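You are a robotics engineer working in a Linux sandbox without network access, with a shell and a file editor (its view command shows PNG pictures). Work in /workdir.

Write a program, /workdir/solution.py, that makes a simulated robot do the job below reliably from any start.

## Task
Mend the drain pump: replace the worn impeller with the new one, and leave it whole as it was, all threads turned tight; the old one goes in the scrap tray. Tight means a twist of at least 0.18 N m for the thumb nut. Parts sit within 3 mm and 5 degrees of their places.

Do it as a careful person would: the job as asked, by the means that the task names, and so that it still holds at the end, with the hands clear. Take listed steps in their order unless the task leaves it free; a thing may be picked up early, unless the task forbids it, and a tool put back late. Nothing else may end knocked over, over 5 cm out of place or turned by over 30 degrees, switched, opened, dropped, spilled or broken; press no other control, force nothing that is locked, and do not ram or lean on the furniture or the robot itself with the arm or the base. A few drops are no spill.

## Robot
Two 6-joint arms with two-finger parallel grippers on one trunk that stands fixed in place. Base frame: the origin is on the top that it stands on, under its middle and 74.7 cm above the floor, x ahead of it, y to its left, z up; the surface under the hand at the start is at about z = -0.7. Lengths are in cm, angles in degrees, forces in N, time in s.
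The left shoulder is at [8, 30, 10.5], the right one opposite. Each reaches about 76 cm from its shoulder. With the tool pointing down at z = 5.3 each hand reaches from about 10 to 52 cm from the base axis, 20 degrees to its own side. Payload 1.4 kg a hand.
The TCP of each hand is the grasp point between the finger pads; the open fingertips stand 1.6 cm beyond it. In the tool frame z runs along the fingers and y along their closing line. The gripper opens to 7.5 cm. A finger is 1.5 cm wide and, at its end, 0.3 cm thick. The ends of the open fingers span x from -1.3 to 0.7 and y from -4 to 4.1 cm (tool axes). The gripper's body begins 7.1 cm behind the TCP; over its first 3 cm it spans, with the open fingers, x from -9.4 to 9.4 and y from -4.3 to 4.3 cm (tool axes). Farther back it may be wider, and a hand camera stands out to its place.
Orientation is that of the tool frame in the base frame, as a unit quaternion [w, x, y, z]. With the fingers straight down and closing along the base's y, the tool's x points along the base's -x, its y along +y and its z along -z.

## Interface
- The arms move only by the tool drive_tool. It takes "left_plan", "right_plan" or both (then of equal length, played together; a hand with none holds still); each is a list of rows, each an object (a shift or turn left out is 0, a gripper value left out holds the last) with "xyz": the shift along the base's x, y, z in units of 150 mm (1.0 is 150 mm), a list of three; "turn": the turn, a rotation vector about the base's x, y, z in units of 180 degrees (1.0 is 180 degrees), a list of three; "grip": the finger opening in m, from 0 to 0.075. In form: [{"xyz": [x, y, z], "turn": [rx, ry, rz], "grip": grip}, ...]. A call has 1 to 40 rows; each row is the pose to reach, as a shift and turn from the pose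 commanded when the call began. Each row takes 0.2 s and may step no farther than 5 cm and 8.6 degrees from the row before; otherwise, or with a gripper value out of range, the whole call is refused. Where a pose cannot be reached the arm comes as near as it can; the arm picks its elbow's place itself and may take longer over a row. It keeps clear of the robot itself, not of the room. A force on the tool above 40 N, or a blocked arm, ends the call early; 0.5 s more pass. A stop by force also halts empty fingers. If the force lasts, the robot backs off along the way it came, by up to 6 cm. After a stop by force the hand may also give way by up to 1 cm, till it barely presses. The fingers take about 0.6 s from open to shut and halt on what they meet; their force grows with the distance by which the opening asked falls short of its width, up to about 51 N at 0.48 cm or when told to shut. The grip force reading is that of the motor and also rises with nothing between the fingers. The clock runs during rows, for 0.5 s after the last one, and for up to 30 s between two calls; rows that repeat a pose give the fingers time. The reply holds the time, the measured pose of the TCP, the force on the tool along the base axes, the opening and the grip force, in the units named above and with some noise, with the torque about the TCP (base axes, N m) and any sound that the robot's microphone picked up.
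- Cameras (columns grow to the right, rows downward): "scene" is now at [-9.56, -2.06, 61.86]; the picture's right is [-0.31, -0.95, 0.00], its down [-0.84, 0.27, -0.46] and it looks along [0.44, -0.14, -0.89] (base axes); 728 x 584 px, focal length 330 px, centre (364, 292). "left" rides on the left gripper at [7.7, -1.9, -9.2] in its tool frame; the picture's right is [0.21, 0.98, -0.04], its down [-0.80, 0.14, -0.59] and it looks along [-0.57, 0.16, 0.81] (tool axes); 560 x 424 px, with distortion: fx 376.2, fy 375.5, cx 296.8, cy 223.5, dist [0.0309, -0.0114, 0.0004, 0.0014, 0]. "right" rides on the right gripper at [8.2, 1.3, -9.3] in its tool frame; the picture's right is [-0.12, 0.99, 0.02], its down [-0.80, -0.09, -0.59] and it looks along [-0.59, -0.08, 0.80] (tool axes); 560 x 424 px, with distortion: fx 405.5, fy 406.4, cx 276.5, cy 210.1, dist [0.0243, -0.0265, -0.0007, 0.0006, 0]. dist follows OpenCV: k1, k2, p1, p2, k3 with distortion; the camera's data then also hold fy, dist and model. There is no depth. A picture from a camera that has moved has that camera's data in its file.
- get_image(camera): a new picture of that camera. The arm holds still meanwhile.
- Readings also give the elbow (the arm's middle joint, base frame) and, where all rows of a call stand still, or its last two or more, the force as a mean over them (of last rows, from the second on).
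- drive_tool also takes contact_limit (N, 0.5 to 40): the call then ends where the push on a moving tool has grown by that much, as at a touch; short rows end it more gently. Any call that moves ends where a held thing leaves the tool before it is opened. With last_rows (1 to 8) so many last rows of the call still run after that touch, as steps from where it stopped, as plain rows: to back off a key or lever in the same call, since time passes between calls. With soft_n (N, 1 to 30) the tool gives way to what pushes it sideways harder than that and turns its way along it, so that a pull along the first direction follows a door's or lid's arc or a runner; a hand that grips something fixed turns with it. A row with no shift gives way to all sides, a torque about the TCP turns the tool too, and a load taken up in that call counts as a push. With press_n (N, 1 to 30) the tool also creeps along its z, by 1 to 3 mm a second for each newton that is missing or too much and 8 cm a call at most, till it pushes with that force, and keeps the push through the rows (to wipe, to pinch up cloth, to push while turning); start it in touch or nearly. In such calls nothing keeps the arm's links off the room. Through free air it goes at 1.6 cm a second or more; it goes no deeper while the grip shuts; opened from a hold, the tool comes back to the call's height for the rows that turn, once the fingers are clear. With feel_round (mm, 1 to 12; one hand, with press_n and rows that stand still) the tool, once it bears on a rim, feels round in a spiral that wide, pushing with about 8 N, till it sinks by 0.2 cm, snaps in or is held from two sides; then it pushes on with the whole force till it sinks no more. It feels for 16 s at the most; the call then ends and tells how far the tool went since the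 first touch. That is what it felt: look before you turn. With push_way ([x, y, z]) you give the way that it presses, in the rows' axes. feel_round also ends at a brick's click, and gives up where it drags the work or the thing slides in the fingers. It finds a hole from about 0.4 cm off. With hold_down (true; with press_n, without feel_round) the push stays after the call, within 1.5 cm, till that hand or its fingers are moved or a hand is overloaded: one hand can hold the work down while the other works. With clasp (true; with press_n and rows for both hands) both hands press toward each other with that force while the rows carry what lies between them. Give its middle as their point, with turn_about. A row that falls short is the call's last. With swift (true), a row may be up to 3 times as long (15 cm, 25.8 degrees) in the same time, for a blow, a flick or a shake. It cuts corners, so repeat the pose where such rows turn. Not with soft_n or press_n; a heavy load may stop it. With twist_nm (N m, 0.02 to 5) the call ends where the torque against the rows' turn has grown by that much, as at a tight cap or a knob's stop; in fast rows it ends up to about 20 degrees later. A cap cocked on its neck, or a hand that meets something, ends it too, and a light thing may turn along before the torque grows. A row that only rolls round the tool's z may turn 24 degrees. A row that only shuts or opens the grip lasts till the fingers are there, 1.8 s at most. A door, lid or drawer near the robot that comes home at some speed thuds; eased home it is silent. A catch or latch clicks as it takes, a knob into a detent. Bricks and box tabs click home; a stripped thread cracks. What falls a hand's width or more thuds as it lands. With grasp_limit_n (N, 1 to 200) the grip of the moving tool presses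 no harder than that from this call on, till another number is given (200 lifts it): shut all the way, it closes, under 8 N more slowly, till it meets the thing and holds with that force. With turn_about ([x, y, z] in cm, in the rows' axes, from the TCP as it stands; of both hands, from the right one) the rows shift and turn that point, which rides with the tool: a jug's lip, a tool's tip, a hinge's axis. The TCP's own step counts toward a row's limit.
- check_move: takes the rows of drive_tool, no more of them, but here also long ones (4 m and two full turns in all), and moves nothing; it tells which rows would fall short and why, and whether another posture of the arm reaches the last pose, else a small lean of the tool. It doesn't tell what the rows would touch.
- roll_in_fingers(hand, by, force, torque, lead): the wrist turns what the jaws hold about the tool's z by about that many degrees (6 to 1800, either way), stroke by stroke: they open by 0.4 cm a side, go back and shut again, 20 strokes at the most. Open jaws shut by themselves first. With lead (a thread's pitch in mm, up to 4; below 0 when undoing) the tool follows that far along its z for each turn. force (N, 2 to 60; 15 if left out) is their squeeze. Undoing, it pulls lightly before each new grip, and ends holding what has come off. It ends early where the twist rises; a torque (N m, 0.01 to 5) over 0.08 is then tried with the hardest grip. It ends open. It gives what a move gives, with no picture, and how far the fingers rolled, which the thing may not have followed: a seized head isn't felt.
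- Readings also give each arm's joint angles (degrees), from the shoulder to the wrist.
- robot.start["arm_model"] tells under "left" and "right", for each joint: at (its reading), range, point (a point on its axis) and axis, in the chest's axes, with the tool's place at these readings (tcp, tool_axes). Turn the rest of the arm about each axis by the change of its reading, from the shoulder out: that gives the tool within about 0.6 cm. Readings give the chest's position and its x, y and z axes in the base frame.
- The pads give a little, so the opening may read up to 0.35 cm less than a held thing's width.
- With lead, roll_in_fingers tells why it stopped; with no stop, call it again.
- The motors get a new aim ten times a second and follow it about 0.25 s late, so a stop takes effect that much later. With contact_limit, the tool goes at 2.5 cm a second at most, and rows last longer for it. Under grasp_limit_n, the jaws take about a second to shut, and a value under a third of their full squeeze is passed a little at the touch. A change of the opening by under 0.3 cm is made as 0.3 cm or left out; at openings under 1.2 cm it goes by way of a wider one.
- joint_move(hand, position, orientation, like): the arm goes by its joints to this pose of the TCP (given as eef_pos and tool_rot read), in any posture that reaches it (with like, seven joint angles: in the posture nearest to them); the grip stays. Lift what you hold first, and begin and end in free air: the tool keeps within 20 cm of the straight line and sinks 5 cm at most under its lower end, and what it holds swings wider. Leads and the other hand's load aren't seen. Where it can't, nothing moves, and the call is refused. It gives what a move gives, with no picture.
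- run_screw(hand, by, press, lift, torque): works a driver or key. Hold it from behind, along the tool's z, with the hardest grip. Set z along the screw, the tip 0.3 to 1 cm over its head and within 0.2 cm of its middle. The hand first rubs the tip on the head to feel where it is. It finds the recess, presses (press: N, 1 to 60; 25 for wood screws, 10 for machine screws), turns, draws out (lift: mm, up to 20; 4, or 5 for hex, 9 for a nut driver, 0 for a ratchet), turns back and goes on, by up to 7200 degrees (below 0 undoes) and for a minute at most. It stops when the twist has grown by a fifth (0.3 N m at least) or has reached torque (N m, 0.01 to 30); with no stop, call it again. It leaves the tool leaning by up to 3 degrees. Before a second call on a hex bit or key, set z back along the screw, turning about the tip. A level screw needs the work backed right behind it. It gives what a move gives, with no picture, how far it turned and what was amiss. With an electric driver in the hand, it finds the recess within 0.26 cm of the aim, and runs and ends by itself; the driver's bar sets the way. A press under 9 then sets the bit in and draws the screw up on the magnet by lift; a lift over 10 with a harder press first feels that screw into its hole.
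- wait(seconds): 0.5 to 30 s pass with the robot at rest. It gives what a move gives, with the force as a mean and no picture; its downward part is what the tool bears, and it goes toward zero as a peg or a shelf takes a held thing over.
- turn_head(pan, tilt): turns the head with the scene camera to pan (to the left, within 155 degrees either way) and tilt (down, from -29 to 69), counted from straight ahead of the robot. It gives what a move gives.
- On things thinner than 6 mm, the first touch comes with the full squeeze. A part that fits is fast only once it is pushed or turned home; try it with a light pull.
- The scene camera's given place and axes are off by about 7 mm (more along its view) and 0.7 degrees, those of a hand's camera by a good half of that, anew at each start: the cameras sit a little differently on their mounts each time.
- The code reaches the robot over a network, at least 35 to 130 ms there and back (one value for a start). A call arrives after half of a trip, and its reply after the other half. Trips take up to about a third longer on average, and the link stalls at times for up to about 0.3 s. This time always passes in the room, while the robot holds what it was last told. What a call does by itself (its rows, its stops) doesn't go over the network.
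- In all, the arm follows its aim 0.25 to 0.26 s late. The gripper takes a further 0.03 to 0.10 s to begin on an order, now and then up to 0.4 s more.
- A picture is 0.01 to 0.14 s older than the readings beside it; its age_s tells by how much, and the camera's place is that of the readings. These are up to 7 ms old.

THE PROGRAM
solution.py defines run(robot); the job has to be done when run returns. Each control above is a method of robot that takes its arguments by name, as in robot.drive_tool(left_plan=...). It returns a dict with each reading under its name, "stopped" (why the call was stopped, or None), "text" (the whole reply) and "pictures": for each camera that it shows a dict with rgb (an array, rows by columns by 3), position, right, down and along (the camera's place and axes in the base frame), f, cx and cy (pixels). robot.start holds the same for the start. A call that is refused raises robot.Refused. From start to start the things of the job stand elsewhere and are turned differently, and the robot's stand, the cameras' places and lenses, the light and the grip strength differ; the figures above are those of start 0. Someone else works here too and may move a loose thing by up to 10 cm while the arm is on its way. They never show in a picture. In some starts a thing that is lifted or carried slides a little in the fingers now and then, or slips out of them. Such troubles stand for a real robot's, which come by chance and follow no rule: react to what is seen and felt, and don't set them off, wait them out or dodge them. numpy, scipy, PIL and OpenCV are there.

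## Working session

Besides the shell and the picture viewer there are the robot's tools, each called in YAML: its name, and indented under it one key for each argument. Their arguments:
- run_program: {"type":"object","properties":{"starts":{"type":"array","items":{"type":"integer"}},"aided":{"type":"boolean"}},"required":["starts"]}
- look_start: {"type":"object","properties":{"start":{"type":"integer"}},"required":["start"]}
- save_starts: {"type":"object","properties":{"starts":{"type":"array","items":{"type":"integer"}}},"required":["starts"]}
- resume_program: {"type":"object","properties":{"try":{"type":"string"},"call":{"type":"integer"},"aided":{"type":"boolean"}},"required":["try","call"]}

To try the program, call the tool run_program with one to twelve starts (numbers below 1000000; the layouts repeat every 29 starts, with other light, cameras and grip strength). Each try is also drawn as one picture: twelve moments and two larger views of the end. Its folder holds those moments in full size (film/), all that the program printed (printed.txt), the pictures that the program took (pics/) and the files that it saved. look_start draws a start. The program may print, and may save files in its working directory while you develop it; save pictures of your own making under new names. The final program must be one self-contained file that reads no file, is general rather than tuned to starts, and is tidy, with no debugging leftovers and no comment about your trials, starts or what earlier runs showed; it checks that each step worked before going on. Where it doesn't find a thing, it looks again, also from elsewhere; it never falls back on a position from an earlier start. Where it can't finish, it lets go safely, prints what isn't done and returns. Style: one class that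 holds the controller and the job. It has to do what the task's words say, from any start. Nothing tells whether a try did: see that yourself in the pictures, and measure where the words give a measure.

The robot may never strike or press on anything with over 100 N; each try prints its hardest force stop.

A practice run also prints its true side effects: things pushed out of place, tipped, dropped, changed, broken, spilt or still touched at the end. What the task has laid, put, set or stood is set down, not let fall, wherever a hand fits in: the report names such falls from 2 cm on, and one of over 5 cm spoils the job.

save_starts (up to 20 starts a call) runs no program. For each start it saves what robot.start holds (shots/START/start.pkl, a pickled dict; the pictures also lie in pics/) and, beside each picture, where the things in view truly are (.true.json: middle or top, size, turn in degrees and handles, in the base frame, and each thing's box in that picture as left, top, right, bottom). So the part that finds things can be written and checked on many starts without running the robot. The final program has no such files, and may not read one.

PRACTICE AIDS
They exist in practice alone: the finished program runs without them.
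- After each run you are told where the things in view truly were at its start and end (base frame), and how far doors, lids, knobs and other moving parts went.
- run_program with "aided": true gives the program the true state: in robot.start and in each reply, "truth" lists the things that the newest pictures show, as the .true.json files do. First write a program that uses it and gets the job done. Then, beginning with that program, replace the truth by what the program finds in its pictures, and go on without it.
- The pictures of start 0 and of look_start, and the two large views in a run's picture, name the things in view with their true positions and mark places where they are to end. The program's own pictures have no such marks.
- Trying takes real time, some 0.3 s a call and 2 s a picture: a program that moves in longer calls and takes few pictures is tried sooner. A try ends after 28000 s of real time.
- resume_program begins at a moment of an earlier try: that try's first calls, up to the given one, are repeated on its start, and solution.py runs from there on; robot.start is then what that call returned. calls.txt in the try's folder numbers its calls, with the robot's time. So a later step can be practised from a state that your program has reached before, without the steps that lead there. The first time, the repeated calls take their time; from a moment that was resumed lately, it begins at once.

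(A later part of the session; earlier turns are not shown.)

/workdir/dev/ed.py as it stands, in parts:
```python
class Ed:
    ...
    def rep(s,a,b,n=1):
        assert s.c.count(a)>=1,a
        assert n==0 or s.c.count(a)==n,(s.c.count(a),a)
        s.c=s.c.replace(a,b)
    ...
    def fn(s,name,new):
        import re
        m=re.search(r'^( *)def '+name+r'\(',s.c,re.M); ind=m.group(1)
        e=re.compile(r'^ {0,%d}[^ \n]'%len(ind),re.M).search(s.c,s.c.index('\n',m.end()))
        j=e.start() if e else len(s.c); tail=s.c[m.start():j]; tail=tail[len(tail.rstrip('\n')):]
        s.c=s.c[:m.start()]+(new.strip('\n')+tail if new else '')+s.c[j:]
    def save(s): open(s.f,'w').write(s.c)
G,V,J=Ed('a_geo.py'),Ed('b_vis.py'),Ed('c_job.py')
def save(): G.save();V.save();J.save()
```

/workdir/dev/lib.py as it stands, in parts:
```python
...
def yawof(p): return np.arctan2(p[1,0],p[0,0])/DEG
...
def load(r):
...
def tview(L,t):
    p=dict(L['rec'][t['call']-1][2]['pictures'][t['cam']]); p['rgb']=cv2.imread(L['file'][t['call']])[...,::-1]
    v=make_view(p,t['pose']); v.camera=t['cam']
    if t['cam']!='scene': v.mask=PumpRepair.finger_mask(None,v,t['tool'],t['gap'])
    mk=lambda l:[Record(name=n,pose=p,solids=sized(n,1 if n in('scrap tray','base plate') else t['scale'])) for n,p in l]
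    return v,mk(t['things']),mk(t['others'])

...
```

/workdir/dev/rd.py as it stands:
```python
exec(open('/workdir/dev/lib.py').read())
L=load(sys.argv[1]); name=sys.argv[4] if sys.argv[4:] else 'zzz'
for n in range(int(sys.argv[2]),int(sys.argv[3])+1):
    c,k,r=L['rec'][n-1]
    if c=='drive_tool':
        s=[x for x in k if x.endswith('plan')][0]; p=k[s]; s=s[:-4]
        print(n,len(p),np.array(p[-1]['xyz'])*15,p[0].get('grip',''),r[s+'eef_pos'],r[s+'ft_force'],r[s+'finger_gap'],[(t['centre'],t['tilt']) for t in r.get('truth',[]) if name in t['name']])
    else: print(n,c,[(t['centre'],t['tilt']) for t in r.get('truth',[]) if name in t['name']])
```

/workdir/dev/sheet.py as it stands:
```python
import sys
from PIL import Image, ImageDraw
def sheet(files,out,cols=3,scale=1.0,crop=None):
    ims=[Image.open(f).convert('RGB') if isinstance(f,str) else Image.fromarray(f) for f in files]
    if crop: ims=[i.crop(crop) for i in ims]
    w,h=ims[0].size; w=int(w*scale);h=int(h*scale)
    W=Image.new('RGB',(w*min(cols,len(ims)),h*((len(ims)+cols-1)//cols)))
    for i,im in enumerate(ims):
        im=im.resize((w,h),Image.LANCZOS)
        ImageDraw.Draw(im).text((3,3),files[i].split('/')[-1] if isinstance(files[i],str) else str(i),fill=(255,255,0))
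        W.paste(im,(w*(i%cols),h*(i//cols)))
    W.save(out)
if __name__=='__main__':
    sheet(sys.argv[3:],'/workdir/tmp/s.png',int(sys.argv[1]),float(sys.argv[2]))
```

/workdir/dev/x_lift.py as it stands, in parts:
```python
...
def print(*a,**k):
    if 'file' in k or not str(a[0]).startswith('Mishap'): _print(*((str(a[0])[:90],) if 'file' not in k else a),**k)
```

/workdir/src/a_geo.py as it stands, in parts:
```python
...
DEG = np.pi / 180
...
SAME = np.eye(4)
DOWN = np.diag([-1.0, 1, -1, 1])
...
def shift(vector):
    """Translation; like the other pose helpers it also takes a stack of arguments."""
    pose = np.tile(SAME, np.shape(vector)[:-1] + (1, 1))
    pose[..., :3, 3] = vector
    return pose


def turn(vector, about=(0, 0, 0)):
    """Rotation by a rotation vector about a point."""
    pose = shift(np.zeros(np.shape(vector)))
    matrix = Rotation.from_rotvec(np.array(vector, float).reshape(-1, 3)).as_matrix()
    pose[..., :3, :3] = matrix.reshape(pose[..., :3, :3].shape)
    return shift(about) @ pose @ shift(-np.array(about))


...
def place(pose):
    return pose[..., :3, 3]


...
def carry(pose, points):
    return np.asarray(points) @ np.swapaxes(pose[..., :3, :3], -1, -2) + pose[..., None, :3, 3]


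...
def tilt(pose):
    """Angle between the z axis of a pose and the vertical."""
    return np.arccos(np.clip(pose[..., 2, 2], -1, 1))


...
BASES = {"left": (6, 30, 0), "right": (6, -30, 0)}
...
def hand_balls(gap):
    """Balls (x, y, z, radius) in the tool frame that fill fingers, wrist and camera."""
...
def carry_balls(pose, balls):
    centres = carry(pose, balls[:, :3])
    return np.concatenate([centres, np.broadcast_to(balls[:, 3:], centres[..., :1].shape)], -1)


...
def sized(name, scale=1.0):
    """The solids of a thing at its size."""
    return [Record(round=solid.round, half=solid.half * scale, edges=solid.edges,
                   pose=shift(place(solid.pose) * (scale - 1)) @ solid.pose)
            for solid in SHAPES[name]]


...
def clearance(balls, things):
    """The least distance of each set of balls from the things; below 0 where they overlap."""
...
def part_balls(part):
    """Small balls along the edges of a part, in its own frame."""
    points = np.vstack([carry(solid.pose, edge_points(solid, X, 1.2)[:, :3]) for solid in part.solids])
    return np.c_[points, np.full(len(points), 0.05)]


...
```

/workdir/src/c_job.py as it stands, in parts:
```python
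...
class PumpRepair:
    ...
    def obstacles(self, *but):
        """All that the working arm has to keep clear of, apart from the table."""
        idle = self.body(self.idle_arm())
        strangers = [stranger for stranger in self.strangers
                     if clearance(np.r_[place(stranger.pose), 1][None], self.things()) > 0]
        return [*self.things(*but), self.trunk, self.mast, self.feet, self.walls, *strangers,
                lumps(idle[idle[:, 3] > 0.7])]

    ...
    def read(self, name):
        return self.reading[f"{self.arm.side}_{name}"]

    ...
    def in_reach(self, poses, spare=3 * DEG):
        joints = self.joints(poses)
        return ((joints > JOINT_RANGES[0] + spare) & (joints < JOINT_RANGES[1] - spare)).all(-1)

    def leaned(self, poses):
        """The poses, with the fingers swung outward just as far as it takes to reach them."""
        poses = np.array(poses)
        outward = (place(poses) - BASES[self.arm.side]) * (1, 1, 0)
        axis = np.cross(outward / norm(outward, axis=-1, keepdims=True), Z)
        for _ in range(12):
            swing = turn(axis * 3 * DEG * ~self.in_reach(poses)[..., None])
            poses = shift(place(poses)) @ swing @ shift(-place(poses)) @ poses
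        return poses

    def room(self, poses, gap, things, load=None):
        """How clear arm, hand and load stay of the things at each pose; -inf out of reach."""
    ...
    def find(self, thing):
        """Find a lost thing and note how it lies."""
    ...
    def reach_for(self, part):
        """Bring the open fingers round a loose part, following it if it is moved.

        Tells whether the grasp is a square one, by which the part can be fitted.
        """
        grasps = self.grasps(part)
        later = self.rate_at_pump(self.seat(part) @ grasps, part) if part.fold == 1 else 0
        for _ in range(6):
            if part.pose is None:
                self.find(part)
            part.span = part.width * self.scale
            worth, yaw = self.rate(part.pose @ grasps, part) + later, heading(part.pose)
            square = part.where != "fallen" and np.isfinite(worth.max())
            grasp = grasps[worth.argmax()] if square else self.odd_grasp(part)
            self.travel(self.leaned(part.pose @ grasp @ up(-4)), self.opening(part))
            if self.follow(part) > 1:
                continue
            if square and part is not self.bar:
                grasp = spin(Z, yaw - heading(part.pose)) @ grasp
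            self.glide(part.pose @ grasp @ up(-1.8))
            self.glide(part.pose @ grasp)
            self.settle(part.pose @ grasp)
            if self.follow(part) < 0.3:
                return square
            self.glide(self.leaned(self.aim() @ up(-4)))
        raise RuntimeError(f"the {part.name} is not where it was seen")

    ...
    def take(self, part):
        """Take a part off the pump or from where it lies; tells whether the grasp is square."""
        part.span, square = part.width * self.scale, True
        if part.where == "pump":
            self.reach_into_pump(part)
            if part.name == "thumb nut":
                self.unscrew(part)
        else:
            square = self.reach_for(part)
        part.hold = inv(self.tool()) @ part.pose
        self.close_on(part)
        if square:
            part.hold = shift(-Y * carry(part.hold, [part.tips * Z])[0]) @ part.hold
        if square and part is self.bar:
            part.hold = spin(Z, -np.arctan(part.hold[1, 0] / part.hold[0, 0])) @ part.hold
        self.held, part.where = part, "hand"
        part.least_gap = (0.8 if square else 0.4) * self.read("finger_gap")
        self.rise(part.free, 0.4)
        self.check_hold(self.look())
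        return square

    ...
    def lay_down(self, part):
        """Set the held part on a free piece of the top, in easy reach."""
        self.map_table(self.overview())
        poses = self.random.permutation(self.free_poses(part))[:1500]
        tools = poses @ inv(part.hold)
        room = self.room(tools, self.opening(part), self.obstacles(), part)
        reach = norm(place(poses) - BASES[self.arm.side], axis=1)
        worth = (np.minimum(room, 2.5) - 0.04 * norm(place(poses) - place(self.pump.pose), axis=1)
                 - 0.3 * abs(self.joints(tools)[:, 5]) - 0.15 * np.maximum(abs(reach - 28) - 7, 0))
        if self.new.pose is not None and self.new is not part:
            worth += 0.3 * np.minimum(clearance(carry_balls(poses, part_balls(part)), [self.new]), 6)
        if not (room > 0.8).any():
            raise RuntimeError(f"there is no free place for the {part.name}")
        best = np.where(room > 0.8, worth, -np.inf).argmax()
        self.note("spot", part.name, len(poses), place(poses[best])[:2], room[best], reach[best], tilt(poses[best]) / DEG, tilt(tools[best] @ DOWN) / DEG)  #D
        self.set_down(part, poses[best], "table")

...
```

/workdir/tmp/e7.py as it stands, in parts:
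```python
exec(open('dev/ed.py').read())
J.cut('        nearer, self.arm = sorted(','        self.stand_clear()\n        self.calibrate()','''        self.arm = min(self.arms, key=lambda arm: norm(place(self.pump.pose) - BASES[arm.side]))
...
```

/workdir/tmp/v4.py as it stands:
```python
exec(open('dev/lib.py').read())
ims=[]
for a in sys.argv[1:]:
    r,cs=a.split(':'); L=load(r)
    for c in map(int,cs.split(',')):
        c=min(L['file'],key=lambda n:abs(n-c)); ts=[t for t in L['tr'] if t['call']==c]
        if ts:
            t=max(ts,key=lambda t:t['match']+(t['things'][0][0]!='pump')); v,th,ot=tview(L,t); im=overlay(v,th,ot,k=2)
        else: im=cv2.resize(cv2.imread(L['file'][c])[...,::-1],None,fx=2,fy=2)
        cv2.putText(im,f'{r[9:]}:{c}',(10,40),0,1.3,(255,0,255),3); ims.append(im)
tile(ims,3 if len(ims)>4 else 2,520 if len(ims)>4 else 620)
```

```bash
cd /workdir && python3 dev/rd.py 031_start176 391 400 thumb | cut -c1-190; python3 tmp/v4.py 031_start176:390,395,401,406; grep -n '"trunk"' -A4 src/a_geo.py
```

```text
391 11 [-10.82  -1.36  -8.31] 0.040921123411637145 [4.91, -11.15, 6.57] [0.1, -0.7, -1.2] 4.13 [([3.5, -10.0, 1.0], 0), ([16.2, 4.8, 1.0], 0)]
392 get_image [([3.5, -10.0, 1.0], 0), ([16.2, 4.8, 1.0], 0)]
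393 3 [-0.13  0.24 -2.32]  [4.9, -10.8, 4.78] [-0.8, -1.5, 6.1] 4.13 [([3.5, -10.0, 1.0], 0), ([16.2, 4.8, 1.0], 0)]
394 2 [-0.03  0.04 -1.8 ]  [5.14, -10.7, 4.32] [-4.6, -4.7, 20.7] 4.12 [([3.5, -10.0, 1.0], 0), ([16.2, 4.8, 1.0], 0)]
395 get_image [([3.5, -10.0, 1.0], 0), ([16.2, 4.8, 1.0], 0)]
396 1 [ 0. -0. -0.] 0.0 [4.9, -10.6, 3.81] [1.4, 0.7, 14.7] 0.0 [([3.5, -10.1, 1.0], 0), ([16.2, 4.8, 1.0], 0)]
397 1 [ 0. -0. -0.] 0.040921123411637145 [4.82, -10.48, 3.65] [-1.3, -0.1, 11.2] 4.1 [([4.2, -10.5, 1.3], 44), ([16.2, 4.8, 1.0], 0)]
398 5 [ 0.06 -0.07  3.47]  [4.82, -11.06, 5.5] [0.2, 0.3, -1.1] 4.13 [([4.2, -10.4, 1.3], 44), ([16.2, 4.8, 1.0], 0)]
399 get_image [([4.2, -10.4, 1.3], 44), ([16.2, 4.8, 1.0], 0)]
400 2 [-0.    0.    0.52] 0.040921123411637145 [4.83, -11.12, 6.0] [-0.4, -0.8, -0.8] 4.13 [([4.2, -10.4, 1.3], 44), ([16.2, 4.8, 1.0], 0)]
226:    "trunk": [drum(6, (-1, 2)), drum(4.6, (0, 5)), drum(2.4, (0, 36), pose=spin(Y, -15 * DEG)),
227-              *(drum(4.2, (0, 9), 6, a * 30) for a in SIGNS)],
228-    "foot plates": [box((1.6, 10.4), (a * 18.9, a * 41.1), (-1, 0), "top") for a in SIGNS],
229-}
230-TABLE = box((-200, 200), (-200, 200), (-50, 0), "")
```

View /workdir/tmp/s.png

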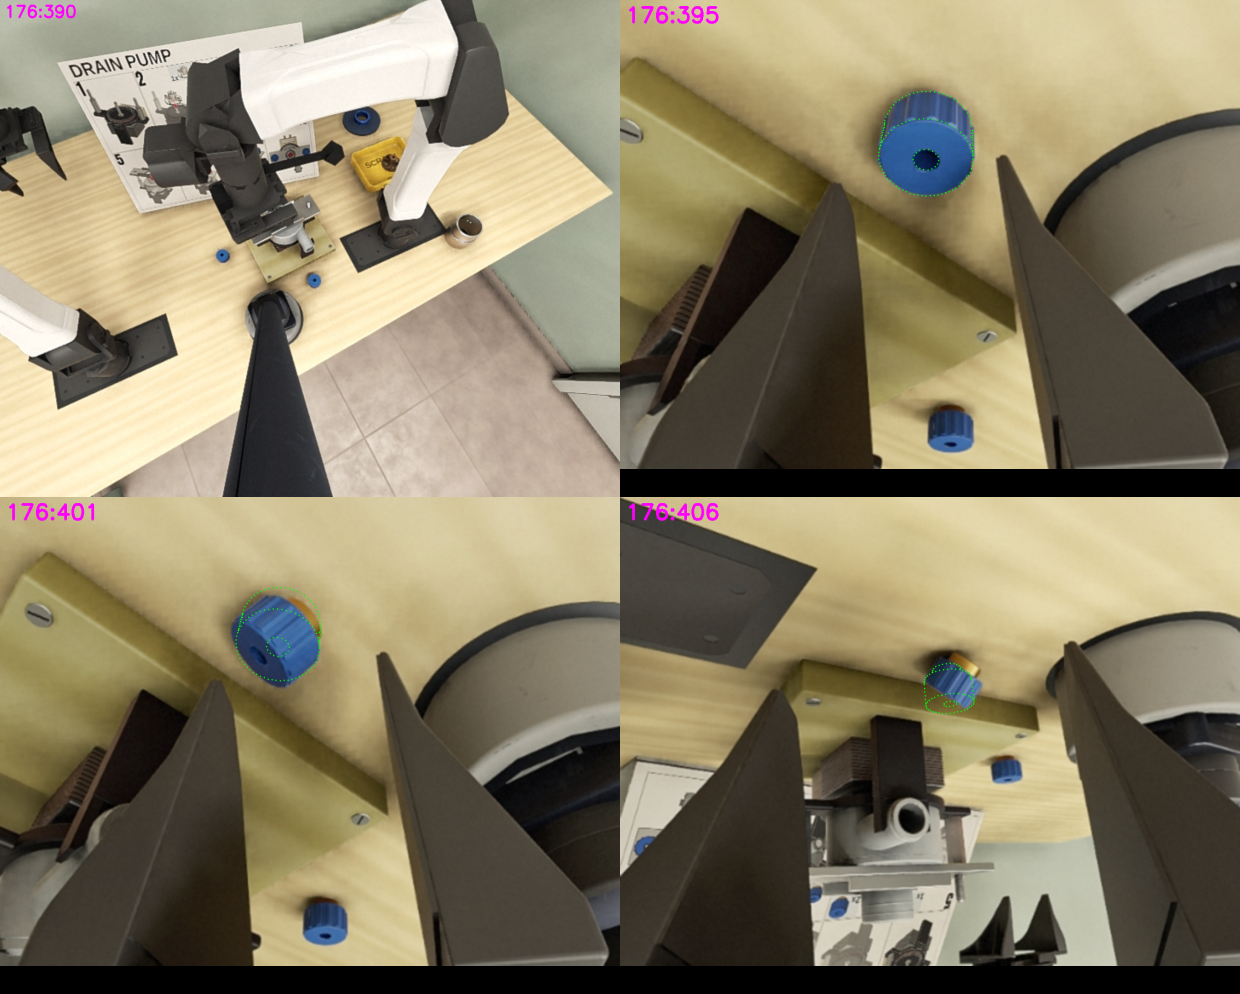

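```bash
cd /workdir && cat dev/lib.py | head -70; sed -n 163,172p src/a_geo.py; sed -n 196,229p src/a_geo.py
```

```text
import sys,json,glob,pickle,time
sys.path.insert(0,'/workdir/dev')
from sheet import sheet
exec(''.join(open(f).read() for f in sorted(glob.glob('/workdir/src/*.py'))))
np.set_printoptions(precision=2,suppress=True,linewidth=200)
def shot(s):
    d=pickle.load(open(f'/workdir/shots/{s}/start.pkl','rb')); T=json.load(open(glob.glob(f'/workdir/shots/{s}/pics/*scene.true.json')[0]))
    T=T if isinstance(T,list) else T['things']
    return d,{t['name']:t for t in T}
def yawof(p): return np.arctan2(p[1,0],p[0,0])/DEG
def overlay(view,things,others=(),k=2,col=(0,255,0),im=None,gamma=.8):
    if im is None: im=cv2.resize((255*(view.image/255)**gamma).astype(np.uint8),None,fx=k,fy=k,interpolation=cv2.INTER_CUBIC)
    for u in project(view,visible_edges(view,things,others)[:,:3]): cv2.circle(im,tuple(np.round((u+.5)*k-.5).astype(int).tolist()),1 if k>1 else 0,col,-1)
    return im
class Fake:
    class Refused(Exception): pass
    def __init__(s,d): s.start=d
    def get_image(s,camera): return {'pictures':s.start['pictures']}
PumpRepair.note=PumpRepair.trace=lambda *a:None
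def job(s):
    d,T=shot(s); return PumpRepair(Fake(d)),T
def load(r):
    L=pickle.load(open(f'/workdir/runs/{r}/log.pkl','rb')); last=None; tr=L['truth']; L['read']={}; L['tru']={}
    files=[f for f in sorted(glob.glob(f'/workdir/runs/{r}/pics/*.png'),key=lambda f:int(f.split('/')[-1].split('_')[0])) if '/000_' not in f]; L['file']={}
    for n,(c,k,rep) in enumerate(L['rec'],1):
        if 'left_eef_pos' in rep: last=rep
        if rep.get('truth'): tr=rep['truth']
        if c=='get_image' and files: L['file'][n]=files.pop(0)
        L['read'][n]=last; L['tru'][n]=tr
    return L
def rpose(rep,side):
    p=shift(rep[side+'_eef_pos']); p[:3,:3]=Rotation.from_quat(np.roll(rep[side+'_tool_rot'],-1)).as_matrix(); return p
def centre(name,scale):
    p=np.vstack([corners(s) for s in sized(name,scale)]); return (p.min(0)+p.max(0))/2
def tview(L,t):
    p=dict(L['rec'][t['call']-1][2]['pictures'][t['cam']]); p['rgb']=cv2.imread(L['file'][t['call']])[...,::-1]
    v=make_view(p,t['pose']); v.camera=t['cam']
    if t['cam']!='scene': v.mask=PumpRepair.finger_mask(None,v,t['tool'],t['gap'])
    mk=lambda l:[Record(name=n,pose=p,solids=sized(n,1 if n in('scrap tray','base plate') else t['scale'])) for n,p in l]
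    return v,mk(t['things']),mk(t['others'])

def true_scale(L):
    S={}
    for n in L['tru']:
        for t in L['tru'][n]: S.setdefault(t['name'],t.get('size'))
    a=np.array([S['clamp bar'][0],S['pump housing'][1]]); b=np.array([13,9.89])
    return (((a-.05)/b).max()+((a+.05)/b).min())/2
def crop(L,t,half=70,k=4,ov=True):
    v,th,ot=tview(L,t); im=overlay(v,th,ot,k=k) if ov else cv2.resize((255*(v.image/255)**.8).astype(np.uint8),None,fx=k,fy=k,interpolation=cv2.INTER_CUBIC)
    c=project(v,carry(th[0].pose,[centre(th[0].name,t['scale'])]))[0]
    im=cv2.copyMakeBorder(im,half*k,half*k,half*k,half*k,0); x,y=np.clip(c*k,0,np.array(im.shape[1::-1])-2*half*k).astype(int)
    im=im[y:y+2*half*k,x:x+2*half*k].copy(); cv2.putText(im,f"{t['call']} {t['match']:.2f}",(5,20),0,.6,(255,255,0),2); return im
def tile(ims,n,w=420,f='tmp/s.png'):
    ims=[cv2.resize(i,(w,w*i.shape[0]//i.shape[1]),interpolation=cv2.INTER_AREA) for i in ims]; h=max(i.shape[0] for i in ims)
    ims=[cv2.copyMakeBorder(i,0,h-i.shape[0],0,0,0) for i in ims]; ims+=[0*ims[0]]*(-len(ims)%n)
    cv2.imwrite('/workdir/'+f,np.vstack([np.hstack(ims[i:i+n]) for i in range(0,len(ims),n)])[...,::-1])
_cmp=lambda *a:''
import traceback as _tb
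class Stop(Exception): pass
class Replay(Fake):
    def __init__(s,run,until):
        s.L=load(run); s.n=0; s.until=until; s.start=s.L.get('start') or shot(int(run.split('start')[1]))[0]
    def nxt(s,c):
        if s.n>=s.until: raise Stop
        s.n+=1; c0,k,r=s.L['rec'][s.n-1]; assert c==c0,(s.n,c,c0); r=dict(r)
        if c=='get_image': r['pictures']={a:dict(p,rgb=cv2.imread(s.L['file'][s.n])[...,::-1]) for a,p in r['pictures'].items()}
        return r
    def get_image(s,**k): return s.nxt('get_image')
    def __getattr__(s,c): return lambda **k:s.nxt(c)
def replay(run,until):
def arm_balls(poses):
    """Balls that fill the upper arm (the first six), the forearm and the wrist."""
    upper = np.array([(0, 0, 0, 4.2)] + [(0, 0, z, 3) for z in (4, 7, 10, 14, 18)])
    fore = np.array([(0, 0, 0, 5.5), (5, 0, 5, 5), (11, 0, 6, 3.8), (17, 0, 6, 3.8), (24.5, 0, 6, 5.5)])
    wrist = np.array([(0, 0, 1, 4.2), (6.5, 0, 0, 5.2)])
    return np.concatenate([carry_balls(poses[1] @ shift(-LINKS[1]), upper),
                           carry_balls(poses[2] @ shift(-LINKS[2]), fore),
                           carry_balls(poses[3], wrist)], -2)


SIGNS = (1, -1)
IMPELLER = [drum(2.17, (0.17, 0.37), edges="far top bottom"), drum(0.79, (0, 2.38), edges="top"),
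            circle(0.32, 2.38), circle(0.32, 0), box((-2.16, 2.16), (-0.11, 0.11), (0.3, 1.57), "top"),
            box((-0.11, 0.11), (-2.16, 2.16), (0.3, 1.57), "top")]
SHAPES = {
    "base plate": [box((-7.79, 7.79), (-7.19, 7.19), (-PLATE, -0.07), "top"),
                   *(circle(0.39, -0.02, a * 6.91, b * 6.31) for a in SIGNS for b in SIGNS)],
    "pump": [box((-3.03, 3.03), (-2.32, 2.69), (0, 2.55)),
             box((-2.65, 2.65), (2, 5.51), (0, 2.7), "top"),
             drum(3.72, (3.3, 3.92), edges="top"), drum(3.05, (3.9, 4.2), edges="top"),
             drum(0.29, (4.2, 7.24), edges="top side"),
             box((0.44, 3.12), (-5.71, -4.93), (0, 4.3)),
             *(box((x, x + 0.31), (-5.71, -4.93), (4.25, 5.86)) for x in (0.44, 2.81)),
             *(box((a * 3.3, a * 6.02), (-1.02, 1.02), (3.3, 3.7), "top") for a in SIGNS),
             *(drum(0.56, (3.7, 7), a * STUD, edges="side") for a in SIGNS),
             *(drum(0.28, (7, 9.18), a * STUD, edges="top side") for a in SIGNS)],
    "thumb nut": [drum(1.195, (0.56, 1.86)), drum(0.72, (0, 0.56)), circle(0.32, 1.86), circle(0.32, 0)],
    "clamp bar": [box((-6.49, 6.49), (-2.04, 2.04), (0, 0.49)), circle(1.56, 0.49),
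                  *(circle(0.36, 0.49, a * STUD) for a in SIGNS),
                  *(box((-3.15, 3.15), (a * 1.82, a * 2.03), (0.4, 1.3), "top") for a in SIGNS)],
    "housing": [drum(3.41, (0, 3.03)), drum(1.49, (3, 6.05), edges="top side"), circle(1.07, 6.05),
                drum(1, (1, 6.5), 1.78, 1.47, "top side", spin(X, 90 * DEG))],
    "shaft clip": [drum(0.74, (0, 1.24)), circle(0.63, 1.38), circle(0.32, 0)],
    "worn impeller": IMPELLER,
    "new impeller": IMPELLER,
    "scrap tray": [box((-6.5, 6.5), (-5, 5), (0, TRAY_FLOOR), ""),
                   *(box((-6.5, 6.5), (a * 4.7, a * 5), (0, 3), "top") for a in SIGNS),
                   *(box((a * 6.2, a * 6.5), (-5, 5), (0, 3), "top") for a in SIGNS)],
    "leaflet": [box((-21, 21), (0, 0.2), (0, 30.6), pose=spin(X, -30 * DEG)),
                box((-21, 21), (-0.7, 18.6), (0, 0.5), "")],
    "trunk": [drum(6, (-1, 2)), drum(4.6, (0, 5)), drum(2.4, (0, 36), pose=spin(Y, -15 * DEG)),
              *(drum(4.2, (0, 9), 6, a * 30) for a in SIGNS)],
    "foot plates": [box((1.6, 10.4), (a * 18.9, a * 41.1), (-1, 0), "top") for a in SIGNS],
}
```

```bash
cd /workdir && cat > tmp/c.py <<'E'
exec(open('/workdir/dev/lib.py').read())
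L=load(sys.argv[1]); 
for c in map(int,sys.argv[2:]):
    t=[t for t in L['tr'] if t['call']==c][0]
    v,th,ot=tview(L,t); ot.append(Record(name='trunk',solids=sized('trunk'),pose=SAME))
    hb=hand_balls(t['gap']); b=carry_balls(t['tool'],hb)
    print(c,place(t['tool']),yawof(t['tool']),tilt(t['tool']@DOWN)/DEG,L['read'][c][t['cam']+'_wrist_torque'],L['read'][c][t['cam']+'_ft_force'],L['read'][c][t['cam']+'_joint angles'])
    for o in ot:
        cl=clearance(b[:,None],[Record(**vars(o),margin=0)]); i=cl.argmin()
        if cl[i]<3: print('  ',o.name,cl[i].round(2),hb[i])
        if o.name=='housing': print('  inlet top in tool',carry(inv(t['tool'])@o.pose,[(0,0,6.05*t['scale'])]),'outlet end',carry(inv(t['tool'])@o.pose,[np.array((1.78,-6.5,1.47))*t['scale']]))
E
python3 tmp/c.py 031_start176 392 395
```

```text
392 [  4.07 -10.13   6.03] -121.97158374131587 0.46283388855526747 [0.01, 0.05, -0.02] [0.1, -0.7, -1.2] [87.0, -6.3, 0.0, 124.5, 63.9, 90.0, 28.2]
   pump 0.68 [-3.58 -2.73 -2.5   0.67]
   clamp bar 0.88 [-7.8  -3.26 -5.5   1.2 ]
   housing 0.42 [-1.87 -2.73 -2.5   0.67]
  inlet top in tool [[-7.32 -8.51 -6.26]] outlet end [[-1.79 -4.06 -1.37]]
395 [ 4.31 -9.72  3.79] -122.0760567663539 2.336797128326812 [1.33, -1.95, -0.12] [-4.6, -4.7, 20.7] [88.3, -4.8, 0.0, 128.2, 57.7, 92.6, 29.6]
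   pump 0.14 [-2.54 -3.05 -4.    0.99]
   base plate 1.65 [-0.62 -2.22  1.35  0.16]
   clamp bar 0.62 [-7.8  -3.26 -5.5   1.2 ]
   housing -0.35 [-2.54 -3.05 -4.    0.99]
  inlet top in tool [[-7.17 -8.73 -7.99]] outlet end [[-1.46 -4.15 -3.43]]
   new impeller 2.88 [-4.61 -3.05 -4.    0.99]
   trunk 1.68 [-3.58  2.73 -2.5   0.67]
```

```bash
cd /workdir && cat > tmp/e.py <<'E'
exec(open('dev/ed.py').read())
J.rep('(0.8 if square else 0.4)','(0.87 if square else 0.4)')
J.fn('leaned','''
    def leaned(self, poses):
        """The poses, with the fingers swung outward just as far as it takes to reach them."""
        poses = swung = np.array(poses)
        outward = (place(poses) - BASES[self.arm.side]) * (1, 1, 0)
        axis = np.cross(outward / norm(outward, axis=-1, keepdims=True), Z)
        for _ in range(12):
            swing = turn(axis * 3 * DEG * ~self.in_reach(swung)[..., None])
            swung = shift(place(poses)) @ swing @ shift(-place(poses)) @ swung
        return np.where(self.in_reach(swung)[..., None, None], swung, poses)
''')
J.rep('''        if self.new.pose is not None and self.new is not part:
            worth += 0.3 * np.minimum(clearance(carry_balls(poses, part_balls(part)), [self.new]), 6)
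''','''        askew = tilt(part.hold @ DOWN) > 10 * DEG
        shunned = [thing for thing in self.obstacles() if askew or thing is self.new]
        worth += 0.3 * np.minimum(clearance(carry_balls(poses, part_balls(part)), shunned), 6)
''')
J.rep('''        for _ in range(6):
            if part.pose is None:
                self.find(part)
''','''        for attempt in range(6):
            if part.pose is None:
                part.where = "fallen" if attempt > 1 else part.where
                self.find(part)
''')
save()
E
python3 tmp/e.py; cat dev/planall.sh; grep -n "def line" -A8 src/a_geo.py
```

```text
#!/bin/bash
# offline planner on all layouts, short digest
cd /workdir; export OMP_NUM_THREADS=1; (python dev/plan.py ${1:-0} $(seq 0 14) > tmp/p0.txt 2>&1 & python dev/plan.py ${1:-0} $(seq 15 28) > tmp/p1.txt 2>&1; wait)
echo "mended: $(cat tmp/p0.txt tmp/p1.txt | grep -c '^The pump is mended')"
cat tmp/p0.txt tmp/p1.txt | grep -v "^The pump is mended" | sed 's/[a-z]*([^)]*)//g; s/S2[0-9]* //g; s/ cpu[0-9]*//; s/  */ /g' | grep -e leaf -e trun -e idle -e wall -e T -e ishap -e Stop -e rror | uniq | cut -c1-100 | head -30
75:def line(start, end, step):
76-    """Poses from start (left out) to end, at most step apart."""
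77-    way, twist = place(end) - place(start), rotation(end @ inv(start))
78-    count = int(max(norm(way) / step, norm(twist) / (6 * DEG))) + 1
79-    share = np.arange(1, count + 1)[:, None] / count
80-    return shift(share * way) @ turn(share * twist, place(start)) @ start
81-
82-
83-# ---------------------------------------------------------------- the robot's build
```

```bash
cd /workdir && cat build.sh && bash build.sh final && sed -n 1,145p solution.py
```

```text
#!/bin/bash
cd /workdir
if [ "$1" = final ]; then cat src/*.py | grep -v '#D$' > solution.py; else cat src/*.py dev/hooks.py $1 > solution.py; fi
python -m py_compile solution.py && wc -l solution.py
1742 solution.py
"""Mend the drain pump: take it apart, scrap the worn impeller, build it up with the new one.

Lengths are in cm, angles in radians, and poses are 4 x 4 matrices in the base frame.
The head camera gives the rough lie of things. The hand camera is calibrated on the
outline of the fingers and the arm on the pump; every part is then placed by fitting
the edges of a simple model of it to the hand camera's pictures.
"""
from contextlib import suppress
from itertools import combinations, product
from types import SimpleNamespace as Record

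import cv2
import numpy as np
from numpy.linalg import inv, norm
from scipy.optimize import least_squares
from scipy.spatial.transform import Rotation

DEG = np.pi / 180
X, Y, Z = np.eye(3)
SAME = np.eye(4)
DOWN = np.diag([-1.0, 1, -1, 1])
HALF_TURN = np.diag([-1.0, -1, 1, 1])


# ---------------------------------------------------------------- poses

def shift(vector):
    """Translation; like the other pose helpers it also takes a stack of arguments."""
    pose = np.tile(SAME, np.shape(vector)[:-1] + (1, 1))
    pose[..., :3, 3] = vector
    return pose


def turn(vector, about=(0, 0, 0)):
    """Rotation by a rotation vector about a point."""
    pose = shift(np.zeros(np.shape(vector)))
    matrix = Rotation.from_rotvec(np.array(vector, float).reshape(-1, 3)).as_matrix()
    pose[..., :3, :3] = matrix.reshape(pose[..., :3, :3].shape)
    return shift(about) @ pose @ shift(-np.array(about))


def spin(axis, angle):
    return turn(np.multiply.outer(angle, axis))


def up(height):
    return shift(np.multiply.outer(height, Z))


def place(pose):
    return pose[..., :3, 3]


def rotation(pose):
    return Rotation.from_matrix(pose[..., :3, :3]).as_rotvec()


def carry(pose, points):
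    return np.asarray(points) @ np.swapaxes(pose[..., :3, :3], -1, -2) + pose[..., None, :3, 3]


def carry_edges(pose, edges):
    return np.c_[carry(pose, edges[:, :3]), edges[:, 3:] @ pose[:3, :3].T]


def tilt(pose):
    """Angle between the z axis of a pose and the vertical."""
    return np.arccos(np.clip(pose[..., 2, 2], -1, 1))


def heading(pose):
    return np.arctan2(pose[..., 1, 0], pose[..., 0, 0])


def line(start, end, step):
    """Poses from start (left out) to end, at most step apart."""
    way, twist = place(end) - place(start), rotation(end @ inv(start))
    count = int(max(norm(way) / step, norm(twist) / (6 * DEG))) + 1
    share = np.arange(1, count + 1)[:, None] / count
    return shift(share * way) @ turn(share * twist, place(start)) @ start


# ---------------------------------------------------------------- the robot's build

BASES = {"left": (6, 30, 0), "right": (6, -30, 0)}
JOINT_AXES = (Z, Y, Y, Y, X, Z)
LINKS = np.array([(2, 0, 10.5), (0, 0, 26.4), (24.5, 0, 6), (0, 0, -7.4), (0, 0, 0),
                  (-4.4, 0, -16.63)])
JOINT_RANGES = np.array([(-145, -88, -66, -178, -88, -118), (145, 118, 85, -2, 88, 118)]) * DEG
# What the readings miss, as (usual value, spread): joint angles, shift and turn of the arm's base.
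ARM_ERRORS = np.array([(0, 0.5), (1.1, 0.5), (0.4, 0.5), (0, 1.8), (0, 1.8), (0, 2), (0, 0.7), (0, 0.2),
                       (0, 0.15), (0, 0.2), (-1.3, 0.4)]).T * np.repeat((DEG, 1, DEG), (6, 3, 2))
FINGERTIP = 1.5
OPENING = 1.5
# The outline of a finger as its camera sees it: tool frame, y counted from the pad.
FINGER = np.array([(0.51, 2.34, -4.95), (0.52, 0.77, -1.21), (0.51, 0.29, 1.5), (0.51, 0.01, 1.5),
                   (-0.65, 0.01, 1.5), (-2.4, 0.04, -0.5), (-3.98, 0.16, -2.2), (-5.61, 0.27, -4)])


def link_poses(side, joints):
    """Poses at the shoulder, the elbow, the three wrist joints and the TCP."""
    poses = [shift(BASES[side])]
    for index, (axis, link) in enumerate(zip(JOINT_AXES, LINKS)):
        poses.append(poses[-1] @ spin(axis, joints[..., index]) @ shift(link))
    return poses[1:-1] + [poses[-1] @ DOWN]


def tool_pose(side, joints):
    return link_poses(side, joints)[-1]


def base_error(errors):
    return shift(errors[6:9]) @ turn((*errors[9:11], 0))


def joint_angles(side, pose):
    """Inverse kinematics; a pose that is out of reach gives angles beyond their ranges."""
    wrist = shift(-np.array(BASES[side])) @ pose @ DOWN @ shift(-LINKS[5])
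    swing = np.arctan2(wrist[..., 1, 3], wrist[..., 0, 3])
    wrist = spin(Z, -swing) @ wrist
    pitch = np.arctan2(wrist[..., 0, 2], wrist[..., 2, 2])
    out = wrist[..., 0, 3] - LINKS[3, 2] * np.sin(pitch) - LINKS[0, 0]
    high = wrist[..., 2, 3] - LINKS[3, 2] * np.cos(pitch) - LINKS[0, 2]
    upper, fore = norm(LINKS[1]), norm(LINKS[2])
    bend = np.arccos(np.clip((out ** 2 + high ** 2 - upper ** 2 - fore ** 2) / (2 * upper * fore), -1, 1))
    shoulder = np.arctan2(out, high) - np.arctan2(fore * np.sin(bend), upper + fore * np.cos(bend))
    elbow = bend - np.arctan2(LINKS[2, 0], LINKS[2, 2])
    return np.stack([swing, shoulder, elbow, pitch - shoulder - elbow,
                     -np.arcsin(np.clip(wrist[..., 1, 2], -1, 1)),
                     np.arctan2(wrist[..., 1, 0], wrist[..., 1, 1])], -1)


def joint_path(side, stops):
    """Joint angles through the stops, half a row's step apart, with a rest at each stop."""
    path = [stops[:1]]
    for start, end in zip(stops, stops[1:]):
        poses = tool_pose(side, np.linspace(start, end, 9))
        longest = max(norm(np.diff(place(poses), axis=0), axis=1).max() / 1.9,
                      norm(rotation(poses[1:] @ inv(poses[:-1])), axis=1).max() / (3.9 * DEG))
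        if longest > 1e-3:
            path += [np.linspace(start, end, int(8 * longest) + 2)[1:], [end]]
    return np.vstack(path)


def hand_balls(gap):
```

```bash
cd /workdir && sed -n '172,196p;230,252p;278,336p;363,486p;534,640p' solution.py
```

```text
# ---------------------------------------------------------------- the things' build

def box(xs, ys, zs, edges="top bottom side", pose=SAME):
    """A block; edges names those of its edges that show in a picture."""
    low, high = np.sort([xs, ys, zs]).T
    return Record(round=False, pose=pose @ shift((low + high) / 2), edges=edges,
                  half=(high - low) / 2)


def drum(radius, zs, x=0, y=0, edges="top bottom side", pose=SAME):
    return Record(round=True, pose=pose @ shift((x, y, sum(zs) / 2)), edges=edges,
                  half=np.array([radius, radius, (zs[1] - zs[0]) / 2]))


def circle(radius, z, x=0, y=0):
    return drum(radius, (z, z), x, y, "top")


# The pump's frame: origin on the shaft at the top of the plate, x along the clamp bar,
# the outlet toward -y. A part's frame lies in the middle of its foot.
STUD = 5.127
PLATE = 1.8
TRAY_FLOOR = 0.4
SIGNS = (1, -1)
TABLE = box((-200, 200), (-200, 200), (-50, 0), "")


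def sized(name, scale=1.0):
    """The solids of a thing at its size."""
    return [Record(round=solid.round, half=solid.half * scale, edges=solid.edges,
                   pose=shift(place(solid.pose) * (scale - 1)) @ solid.pose)
            for solid in SHAPES[name]]


def lumps(balls):
    """A thing made of a drum round each ball."""
    return Record(solids=[drum(radius, (z - radius, z + radius), x, y) for x, y, z, radius in balls],
                  pose=SAME, margin=1.5)


def corners(solid):
    """Points whose hull is the solid, in its thing's frame."""
    angles = np.arange(12) * 30 * DEG
    rim = np.c_[np.cos(angles), np.sin(angles)] if solid.round else list(product(SIGNS, SIGNS))
    return carry(solid.pose, np.array([(x, y, z) for x, y in rim for z in SIGNS]) * solid.half)


            frame = inv(thing.pose @ solid.pose)
            start = carry(frame, points)
            way = carry(frame, [eye]) - start + 1e-9
            near, far = np.sort([(-half - start) / way, (half - start) / way], axis=0)
            if solid.round:
                a, b = (way[:, :2] ** 2).sum(1), (start * way)[:, :2].sum(1)
                c = (start[:, :2] ** 2).sum(1) - half[0] ** 2
                root = np.sqrt(np.maximum(b * b - a * c, 0))
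                near[:, :2], far[:, :2] = ((-b - root) / a)[:, None], ((root - b) / a)[:, None]
            behind |= np.maximum(near.max(1), 0) < np.minimum(far.min(1), 1)
    return behind


def edge_points(solid, eye, step):
    """Rows (point, direction) along a solid's edges as seen from eye, in its own frame."""
    a, b, c = solid.half
    levels = [z for name, z in (("top", c), ("bottom", -c)) if name in solid.edges]
    rows, straight = [np.zeros((0, 6))], []
    if solid.round:
        angle = np.linspace(0, 2 * np.pi, max(8, int(6.3 * a / step)), endpoint=False)
        cos, sin, flat = np.cos(angle), np.sin(angle), 0 * angle
        rows += [np.c_[a * cos, a * sin, flat + z, -sin, cos, flat] for z in levels]
        if "far top" in solid.edges:
            rows[1] = rows[1][cos * eye[0] + sin * eye[1] < a]
        graze = np.arctan2(eye[1], eye[0]) + np.arccos(a / max(a, norm(eye[:2]))) * np.array(SIGNS)
        posts = list(zip(a * np.cos(graze), a * np.sin(graze)))
    else:
        posts = [(a, b), (-a, b), (-a, -b), (a, -b)]
        straight += [((*posts[k - 1], z), (*posts[k], z)) for k in range(4) for z in levels]
    if "side" in solid.edges:
        straight += [((*post, -c), (*post, c)) for post in posts]
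    return np.vstack(rows + [along(*ends, step) for ends in straight])


def part_balls(part):
    """Small balls along the edges of a part, in its own frame."""
    points = np.vstack([carry(solid.pose, edge_points(solid, X, 1.2)[:, :3]) for solid in part.solids])
    return np.c_[points, np.full(len(points), 0.05)]


def inner_points(part, random):
    """Points spread through a part, most of them near its surface, in its own frame."""
    points = []
    for solid in part.solids:
        unit = np.cbrt(random.uniform(-1, 1, (int(12 * np.prod(solid.half) ** 0.4 + 0.99), 3)))
        if solid.round:
            unit[:, :2] /= np.maximum(norm(unit[:, :2], axis=1, keepdims=True), 1)
        points.append(carry(solid.pose, 0.9 * unit * solid.half))
    return np.vstack(points)


def along(start, end, step):
    """Rows (point, direction) on a straight edge."""
    way = np.subtract(end, start)
    count = max(1, int(norm(way) / step))
    share = (np.arange(count)[:, None] + 0.7) / (count + 0.4)
    return np.c_[start + share * way, np.tile(way / norm(way), (count, 1))]



# ---------------------------------------------------------------- pictures

def camera_pose(picture):
    left, _, right = np.linalg.svd(np.c_[picture["right"], picture["down"], picture["along"]])
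    pose = shift(picture["position"])
    pose[:3, :3] = left @ right
    return pose


def make_view(picture, pose):
    """A picture with its camera; mask marks the pixels that the robot covers."""
    image = cv2.GaussianBlur(np.asarray(picture["rgb"], np.float32), (0, 0), 0.6)
    return Record(image=image, pose=pose, mask=np.zeros(image.shape[:2], np.uint8),
                  focal=np.array([picture["f"], picture.get("fy", picture["f"])], float),
                  centre=np.array([picture["cx"], picture["cy"]], float),
                  lens=np.array(picture.get("dist", np.zeros(5)), float))


def project(view, points):
    local = carry(inv(view.pose), points)
    x, y = np.clip(np.moveaxis(local[..., :2] / np.maximum(local[..., 2:], 0.1), -1, 0), -20, 20)
    k1, k2, p1, p2, _ = view.lens
    square = np.minimum(x * x + y * y, 1.5)
    gain = 1 + k1 * square + k2 * square ** 2 + 2 * (p1 * y + p2 * x)
    return np.stack([x * gain + p2 * square, y * gain + p1 * square], -1) * view.focal + view.centre


def unproject(view, pixel, height):
    """The point at this height that a pixel shows."""
    flat = np.array([[(pixel - view.centre) / view.focal]], float)
    ray = view.pose[:3, :3] @ np.r_[cv2.undistortPoints(flat, np.eye(3), view.lens).ravel(), 1]
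    return place(view.pose) + ray * (height - view.pose[2, 3]) / min(ray[2], -0.05)


def pixels_per_cm(view, point):
    return view.focal[0] / max(carry(inv(view.pose), [point])[0, 2], 1)


def lookup(layer, pixels, outside=0):
    """The values of a picture-sized layer at the pixels."""
    column, row = np.moveaxis(np.rint(pixels).astype(int), -1, 0)
    inside = (column > 2) & (row > 2) & (column < layer.shape[1] - 3) & (row < layer.shape[0] - 3)
    return np.where(inside, layer[row * inside, column * inside], outside)


def support(views, points):
    """How much the clues of each view speak for a thing at the points."""
    return np.array([lookup(view.clues, project(view, points)) for view in views])


def fill_hull(layer, pixels):
    cv2.fillConvexPoly(layer, cv2.convexHull(np.rint(pixels * 8).astype(np.int32)), 1, shift=3)


def grown(layer, pixels):
    return cv2.dilate(layer.astype(np.uint8), np.ones((2 * int(pixels) + 1,) * 2, np.uint8))


def silhouette(view, things):
    layer = np.zeros_like(view.mask)
    for thing in things:
        for solid in thing.solids:
            points = carry(thing.pose, corners(solid))
            depth = carry(inv(view.pose), points)[:, 2:] - 1
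            ahead = depth[:, 0] > 0
            share = depth[ahead, None] / (depth[ahead, None] - depth[~ahead])
            cut = points[ahead, None] + share * (points[~ahead] - points[ahead, None])
            if ahead.any():
                fill_hull(layer, project(view, np.vstack([points[ahead], *cut])))
    return layer


def visible_edges(view, things, others=()):
    """Rows (point, direction) along those edges of the things that the view shows."""
    eye, rows = place(view.pose), []
    step = (6 if len(things) > 1 else 3.5) / pixels_per_cm(view, place(things[0].pose))
    for thing in things:
        for solid in thing.solids:
            frame = thing.pose @ solid.pose
            rows.append(carry_edges(frame, edge_points(solid, carry(inv(frame), [eye])[0], step)))
    rows = np.vstack(rows)
    rows = rows[lookup(view.mask, project(view, rows[:, :3]), 1) == 0]
    return rows[~hidden(rows[:, :3], eye, [*things, *others])]


def nearest_edges(image, pixels, normals, reach, dark_inside):
    """How far along each normal the picture has an edge, and a weight for its strength."""
    steps = np.arange(-int(4 * reach) - 2, int(4 * reach) + 3) / 2
    lines = pixels[:, None] + steps[:, None] * normals[:, None]
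    across = (normals[:, ::-1] * (1, -1))[:, None]
    profile = np.mean([cv2.remap(image, np.float32(lines + k * across), None, cv2.INTER_LINEAR,
                                 borderMode=cv2.BORDER_REPLICATE) for k in (-1.2, 0, 1.2)], axis=0)
    change = profile[:, 2:] - profile[:, :-2]
    slope = norm(change, axis=2)
    before, here, after, steps = slope[:, :-2], slope[:, 1:-1], slope[:, 2:], steps[2:-2]
    peak = (here >= after) & (here > before) & (here > 4)
    if dark_inside:
        behind = np.pad(profile.max(2), ((0, 0), (3, 0)), "edge")[:, :len(steps)]
        peak &= (change.sum(2)[:, 1:-1] > 0) & (behind < 70)
    best = (peak * np.sqrt(here) * np.exp(-0.5 * (steps / reach) ** 2)).argmax(1)
    before, here, after, peak = (v[np.arange(len(best)), best] for v in (before, here, after, peak))
    between = 0.25 * (before - after) / np.minimum(before - 2 * here + after, -1e-6)
    return peak * (steps[best] + between), peak * np.minimum(here / 15, 1)


def edge_misfit(view, edges, frame, state, reach, dark_inside):
    """Rows (slopes by the state, offset, weight) of the model's edges against the picture's."""
    motion = shift(state[:3]) @ turn(state[3:])
    points = carry(motion, edges[:, :3])
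    pixels = project(view, carry(frame, points))
    flow = np.stack([project(view, carry(frame, points + 0.01 * axis)) - pixels for axis in (X, Y, Z)], 1)
    tangents = np.einsum("nk,nkp->np", edges[:, 3:] @ motion[:3, :3].T, flow)
    normals = tangents[:, ::-1] * (-1, 1) / (norm(tangents, axis=1)[:, None] + 1e-12)
    offset, weight = nearest_edges(view.image, pixels, normals, reach, dark_inside)
    pull = np.einsum("nkp,np->nk", flow, normals) / 0.01
    return np.c_[pull, np.cross(points - state[:3], pull), offset, weight]


def leeway(length, degrees):
    """A spread for align that is the same along and about all axes."""
    return np.repeat((length, degrees * DEG), 3)


    closed = cv2.morphologyEx(layer.astype(np.uint8), cv2.MORPH_CLOSE, np.ones((3, 3), np.uint8))
    count, labels, stats, centres = cv2.connectedComponentsWithStats(closed)
    for label in sorted(range(1, count), key=lambda k: -stats[k, cv2.CC_STAT_AREA])[:40]:
        yield stats[label, cv2.CC_STAT_AREA], centres[label], labels == label


def find_leaflet(view, height):
    """Pose and size at which the leaflet's border parts paper best from what is behind it."""
    paper = cv2.morphologyEx(np.log(view.image[..., 2] + 8), cv2.MORPH_CLOSE, np.ones((7, 7)))
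    paper = np.where(view.mask, np.nan, cv2.GaussianBlur(paper, (0, 0), 1))
    sheet = SHAPES["leaflet"][0]
    rim = np.array([point for k in np.linspace(-0.85, 0.85, 6) for sign in SIGNS
                    for point in ((k, 0, sign), (sign, 0, k))])

    def contrast(states, width):
        poses = shift(np.c_[states[:, :2], 0 * states[:, 0] + height]) @ spin(Z, states[:, 2])
        poses[:, :3, :3] *= states[:, 3, None, None]
        inner, outer = (lookup(paper, project(view, carry(poses @ sheet.pose, points)), np.nan)
                        for points in (rim * sheet.half + k * np.trunc(rim) for k in (-width, width)))
        return np.nan_to_num(np.clip((inner - outer) / 0.25, -1, 1), nan=0.3).mean(1)

    states = np.array(list(product(range(20, 56, 2), range(-50, 51, 3),
                                   np.arange(-165, -14, 6) * DEG, [1.0])))
    random = np.random.default_rng(0)
    for width in (3, 2.2, 1.6, 1.2, 0.9, 0.7, 0.5, 0.4):
        best = states[np.argsort(-contrast(states, width))[:30]]
        states = np.repeat(best, 60, 0) + random.normal(size=(1800, 4)) * width * (0.4, 0.4, 0.02, 0.015)
    x, y, yaw, scale = np.median(best, axis=0)
    return shift((x, y, height)) @ spin(Z, yaw), scale


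def find_rim(view, frame):
    """The extent of the bench along frame's x and y: the strongest straight edges round it."""
    grid = np.stack(np.meshgrid(np.arange(-90, 91), np.arange(-90, 91), 0), -1)[:, :, 0]
    pixels = project(view, carry(frame, grid))
    tones = np.where(view.mask[..., None], np.nan, np.log(view.image + 8))
    plan = np.stack([lookup(tones[..., channel], pixels, np.nan) for channel in range(3)], -1)

    def edge(lines, span, stretch):
        rows, lines = np.arange(*span) + 90, lines[:, stretch[0] + 90:stretch[1] + 90]
        change = np.nan_to_num(np.clip(lines[rows + 1] - lines[rows - 1], -0.2, 0.2))
        return rows[norm(change.mean(1), axis=1).argmax()] - 90

    ys = [edge(plan, span, (-55, 55)) for span in ((-40, -10), (36, 60))]
    return [edge(plan.swapaxes(0, 1), span, ys) for span in ((-88, -56), (56, 88))], ys


# ---------------------------------------------------------------- the job

# For each kind of part: its colour; its width between the fingers, the height of the fingertips
# over its foot and how many degrees off its y axis they may close; in how many steps of a full turn
# it fits; and the heights over its seat at which it first meets the pump and is free of it.
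KINDS = {
    "thumb nut": dict(colour="blue", width=2.45, tips=0.6, slant=90, fold=24, entry=1.57, free=2.6),
    "clamp bar": dict(colour="grey", width=4.14, tips=0.4, slant=0, fold=1, entry=2.92, free=3.8),
    "housing": dict(colour="grey", width=2.9, tips=4, slant=30, fold=1, entry=1.2, free=4.5),
    "shaft clip": dict(colour="red", width=1.48, tips=0.3, slant=90, fold=24, entry=0.73, free=3.5),
    "worn impeller": dict(colour="brown", width=1.52, tips=1.75, slant=90, fold=4, entry=3.11, free=4),
    "new impeller": dict(colour="white", width=1.52, tips=1.75, slant=90, fold=4, entry=3.11, free=4),
}
VIVID = ("red", "blue")
PITCH = 0.1
THREAD = 0.65
TIGHT = 0.18
GOOD_MATCH, SURE_MATCH = 0.5, 0.66


class PumpRepair:
    """The controller and the job. A step that fails raises RuntimeError."""

    def __init__(self, robot):
        self.robot, self.reading = robot, robot.start
        self.random = np.random.default_rng(0)
        self.arms = [Record(side=side, errors=ARM_ERRORS[0], anchor=base_error(ARM_ERRORS[0]), match=0)
                     for side in BASES]
        for self.arm in self.arms:
            self.arm.command = self.read_pose(self.arm)
            picture = robot.start["pictures"][self.arm.side]
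            self.arm.mount = self.arm.stated_mount = inv(self.arm.command) @ camera_pose(picture)
            self.fit_fingers(make_view(picture, camera_pose(picture)))
        self.table = Record(name="table", solids=[TABLE], pose=up(-0.5), margin=0)
        self.trunk = Record(name="trunk", solids=sized("trunk"), pose=SAME, margin=0.2)
        self.mast = Record(name="mast", solids=sized("trunk")[2:3], pose=SAME, margin=2.5)
        self.feet = Record(name="foot plates", solids=sized("foot plates"), pose=SAME, margin=0.2)
        self.leaflet = Record(name="leaflet", pose=None, margin=0.6)
        self.tray = Record(name="scrap tray", solids=sized("scrap tray"), pose=None, margin=0.5,
                           colour="yellow", width=10, fold=2, where="table")
        self.pump = Record(name="pump", pose=None, margin=0)
        self.plate = Record(name="base plate", solids=sized("base plate"), pose=None, margin=0)
        seats = [("thumb nut", (STUD, 0, 7.6)), ("thumb nut", (-STUD, 0, 7.6)),
                 ("clamp bar", (0, 0, 7.09)), ("housing", (0, 0, 3.93)), ("shaft clip", (0, 0, 6.59)),
                 ("worn impeller", (0, 0, 4.12)), ("new impeller", (0, 0, 4.12))]
        self.parts = [Record(name=name, seat=np.array(seat), pose=None, where="pump", margin=0,
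                             **KINDS[name]) for name, seat in seats]
        *self.nuts, self.bar, self.housing, self.clip, self.worn, self.new = self.parts
        self.new.where = "table"
        self.walls = Record(name="walls", solids=[], pose=SAME, margin=0)
        self.part, self.held, self.strangers, self.wood = None, None, [], {}
        self.cells = np.stack(np.meshgrid(np.arange(-12, 56, 0.5), np.arange(-70, 70, 0.5),
                                          indexing="ij"), -1)
        self.bare = np.zeros(self.cells.shape[:2], bool)
        self.set_scale(1.0)

    # ------------------------------------------------------------ what is where

    def set_scale(self, scale):
        self.scale = scale
```

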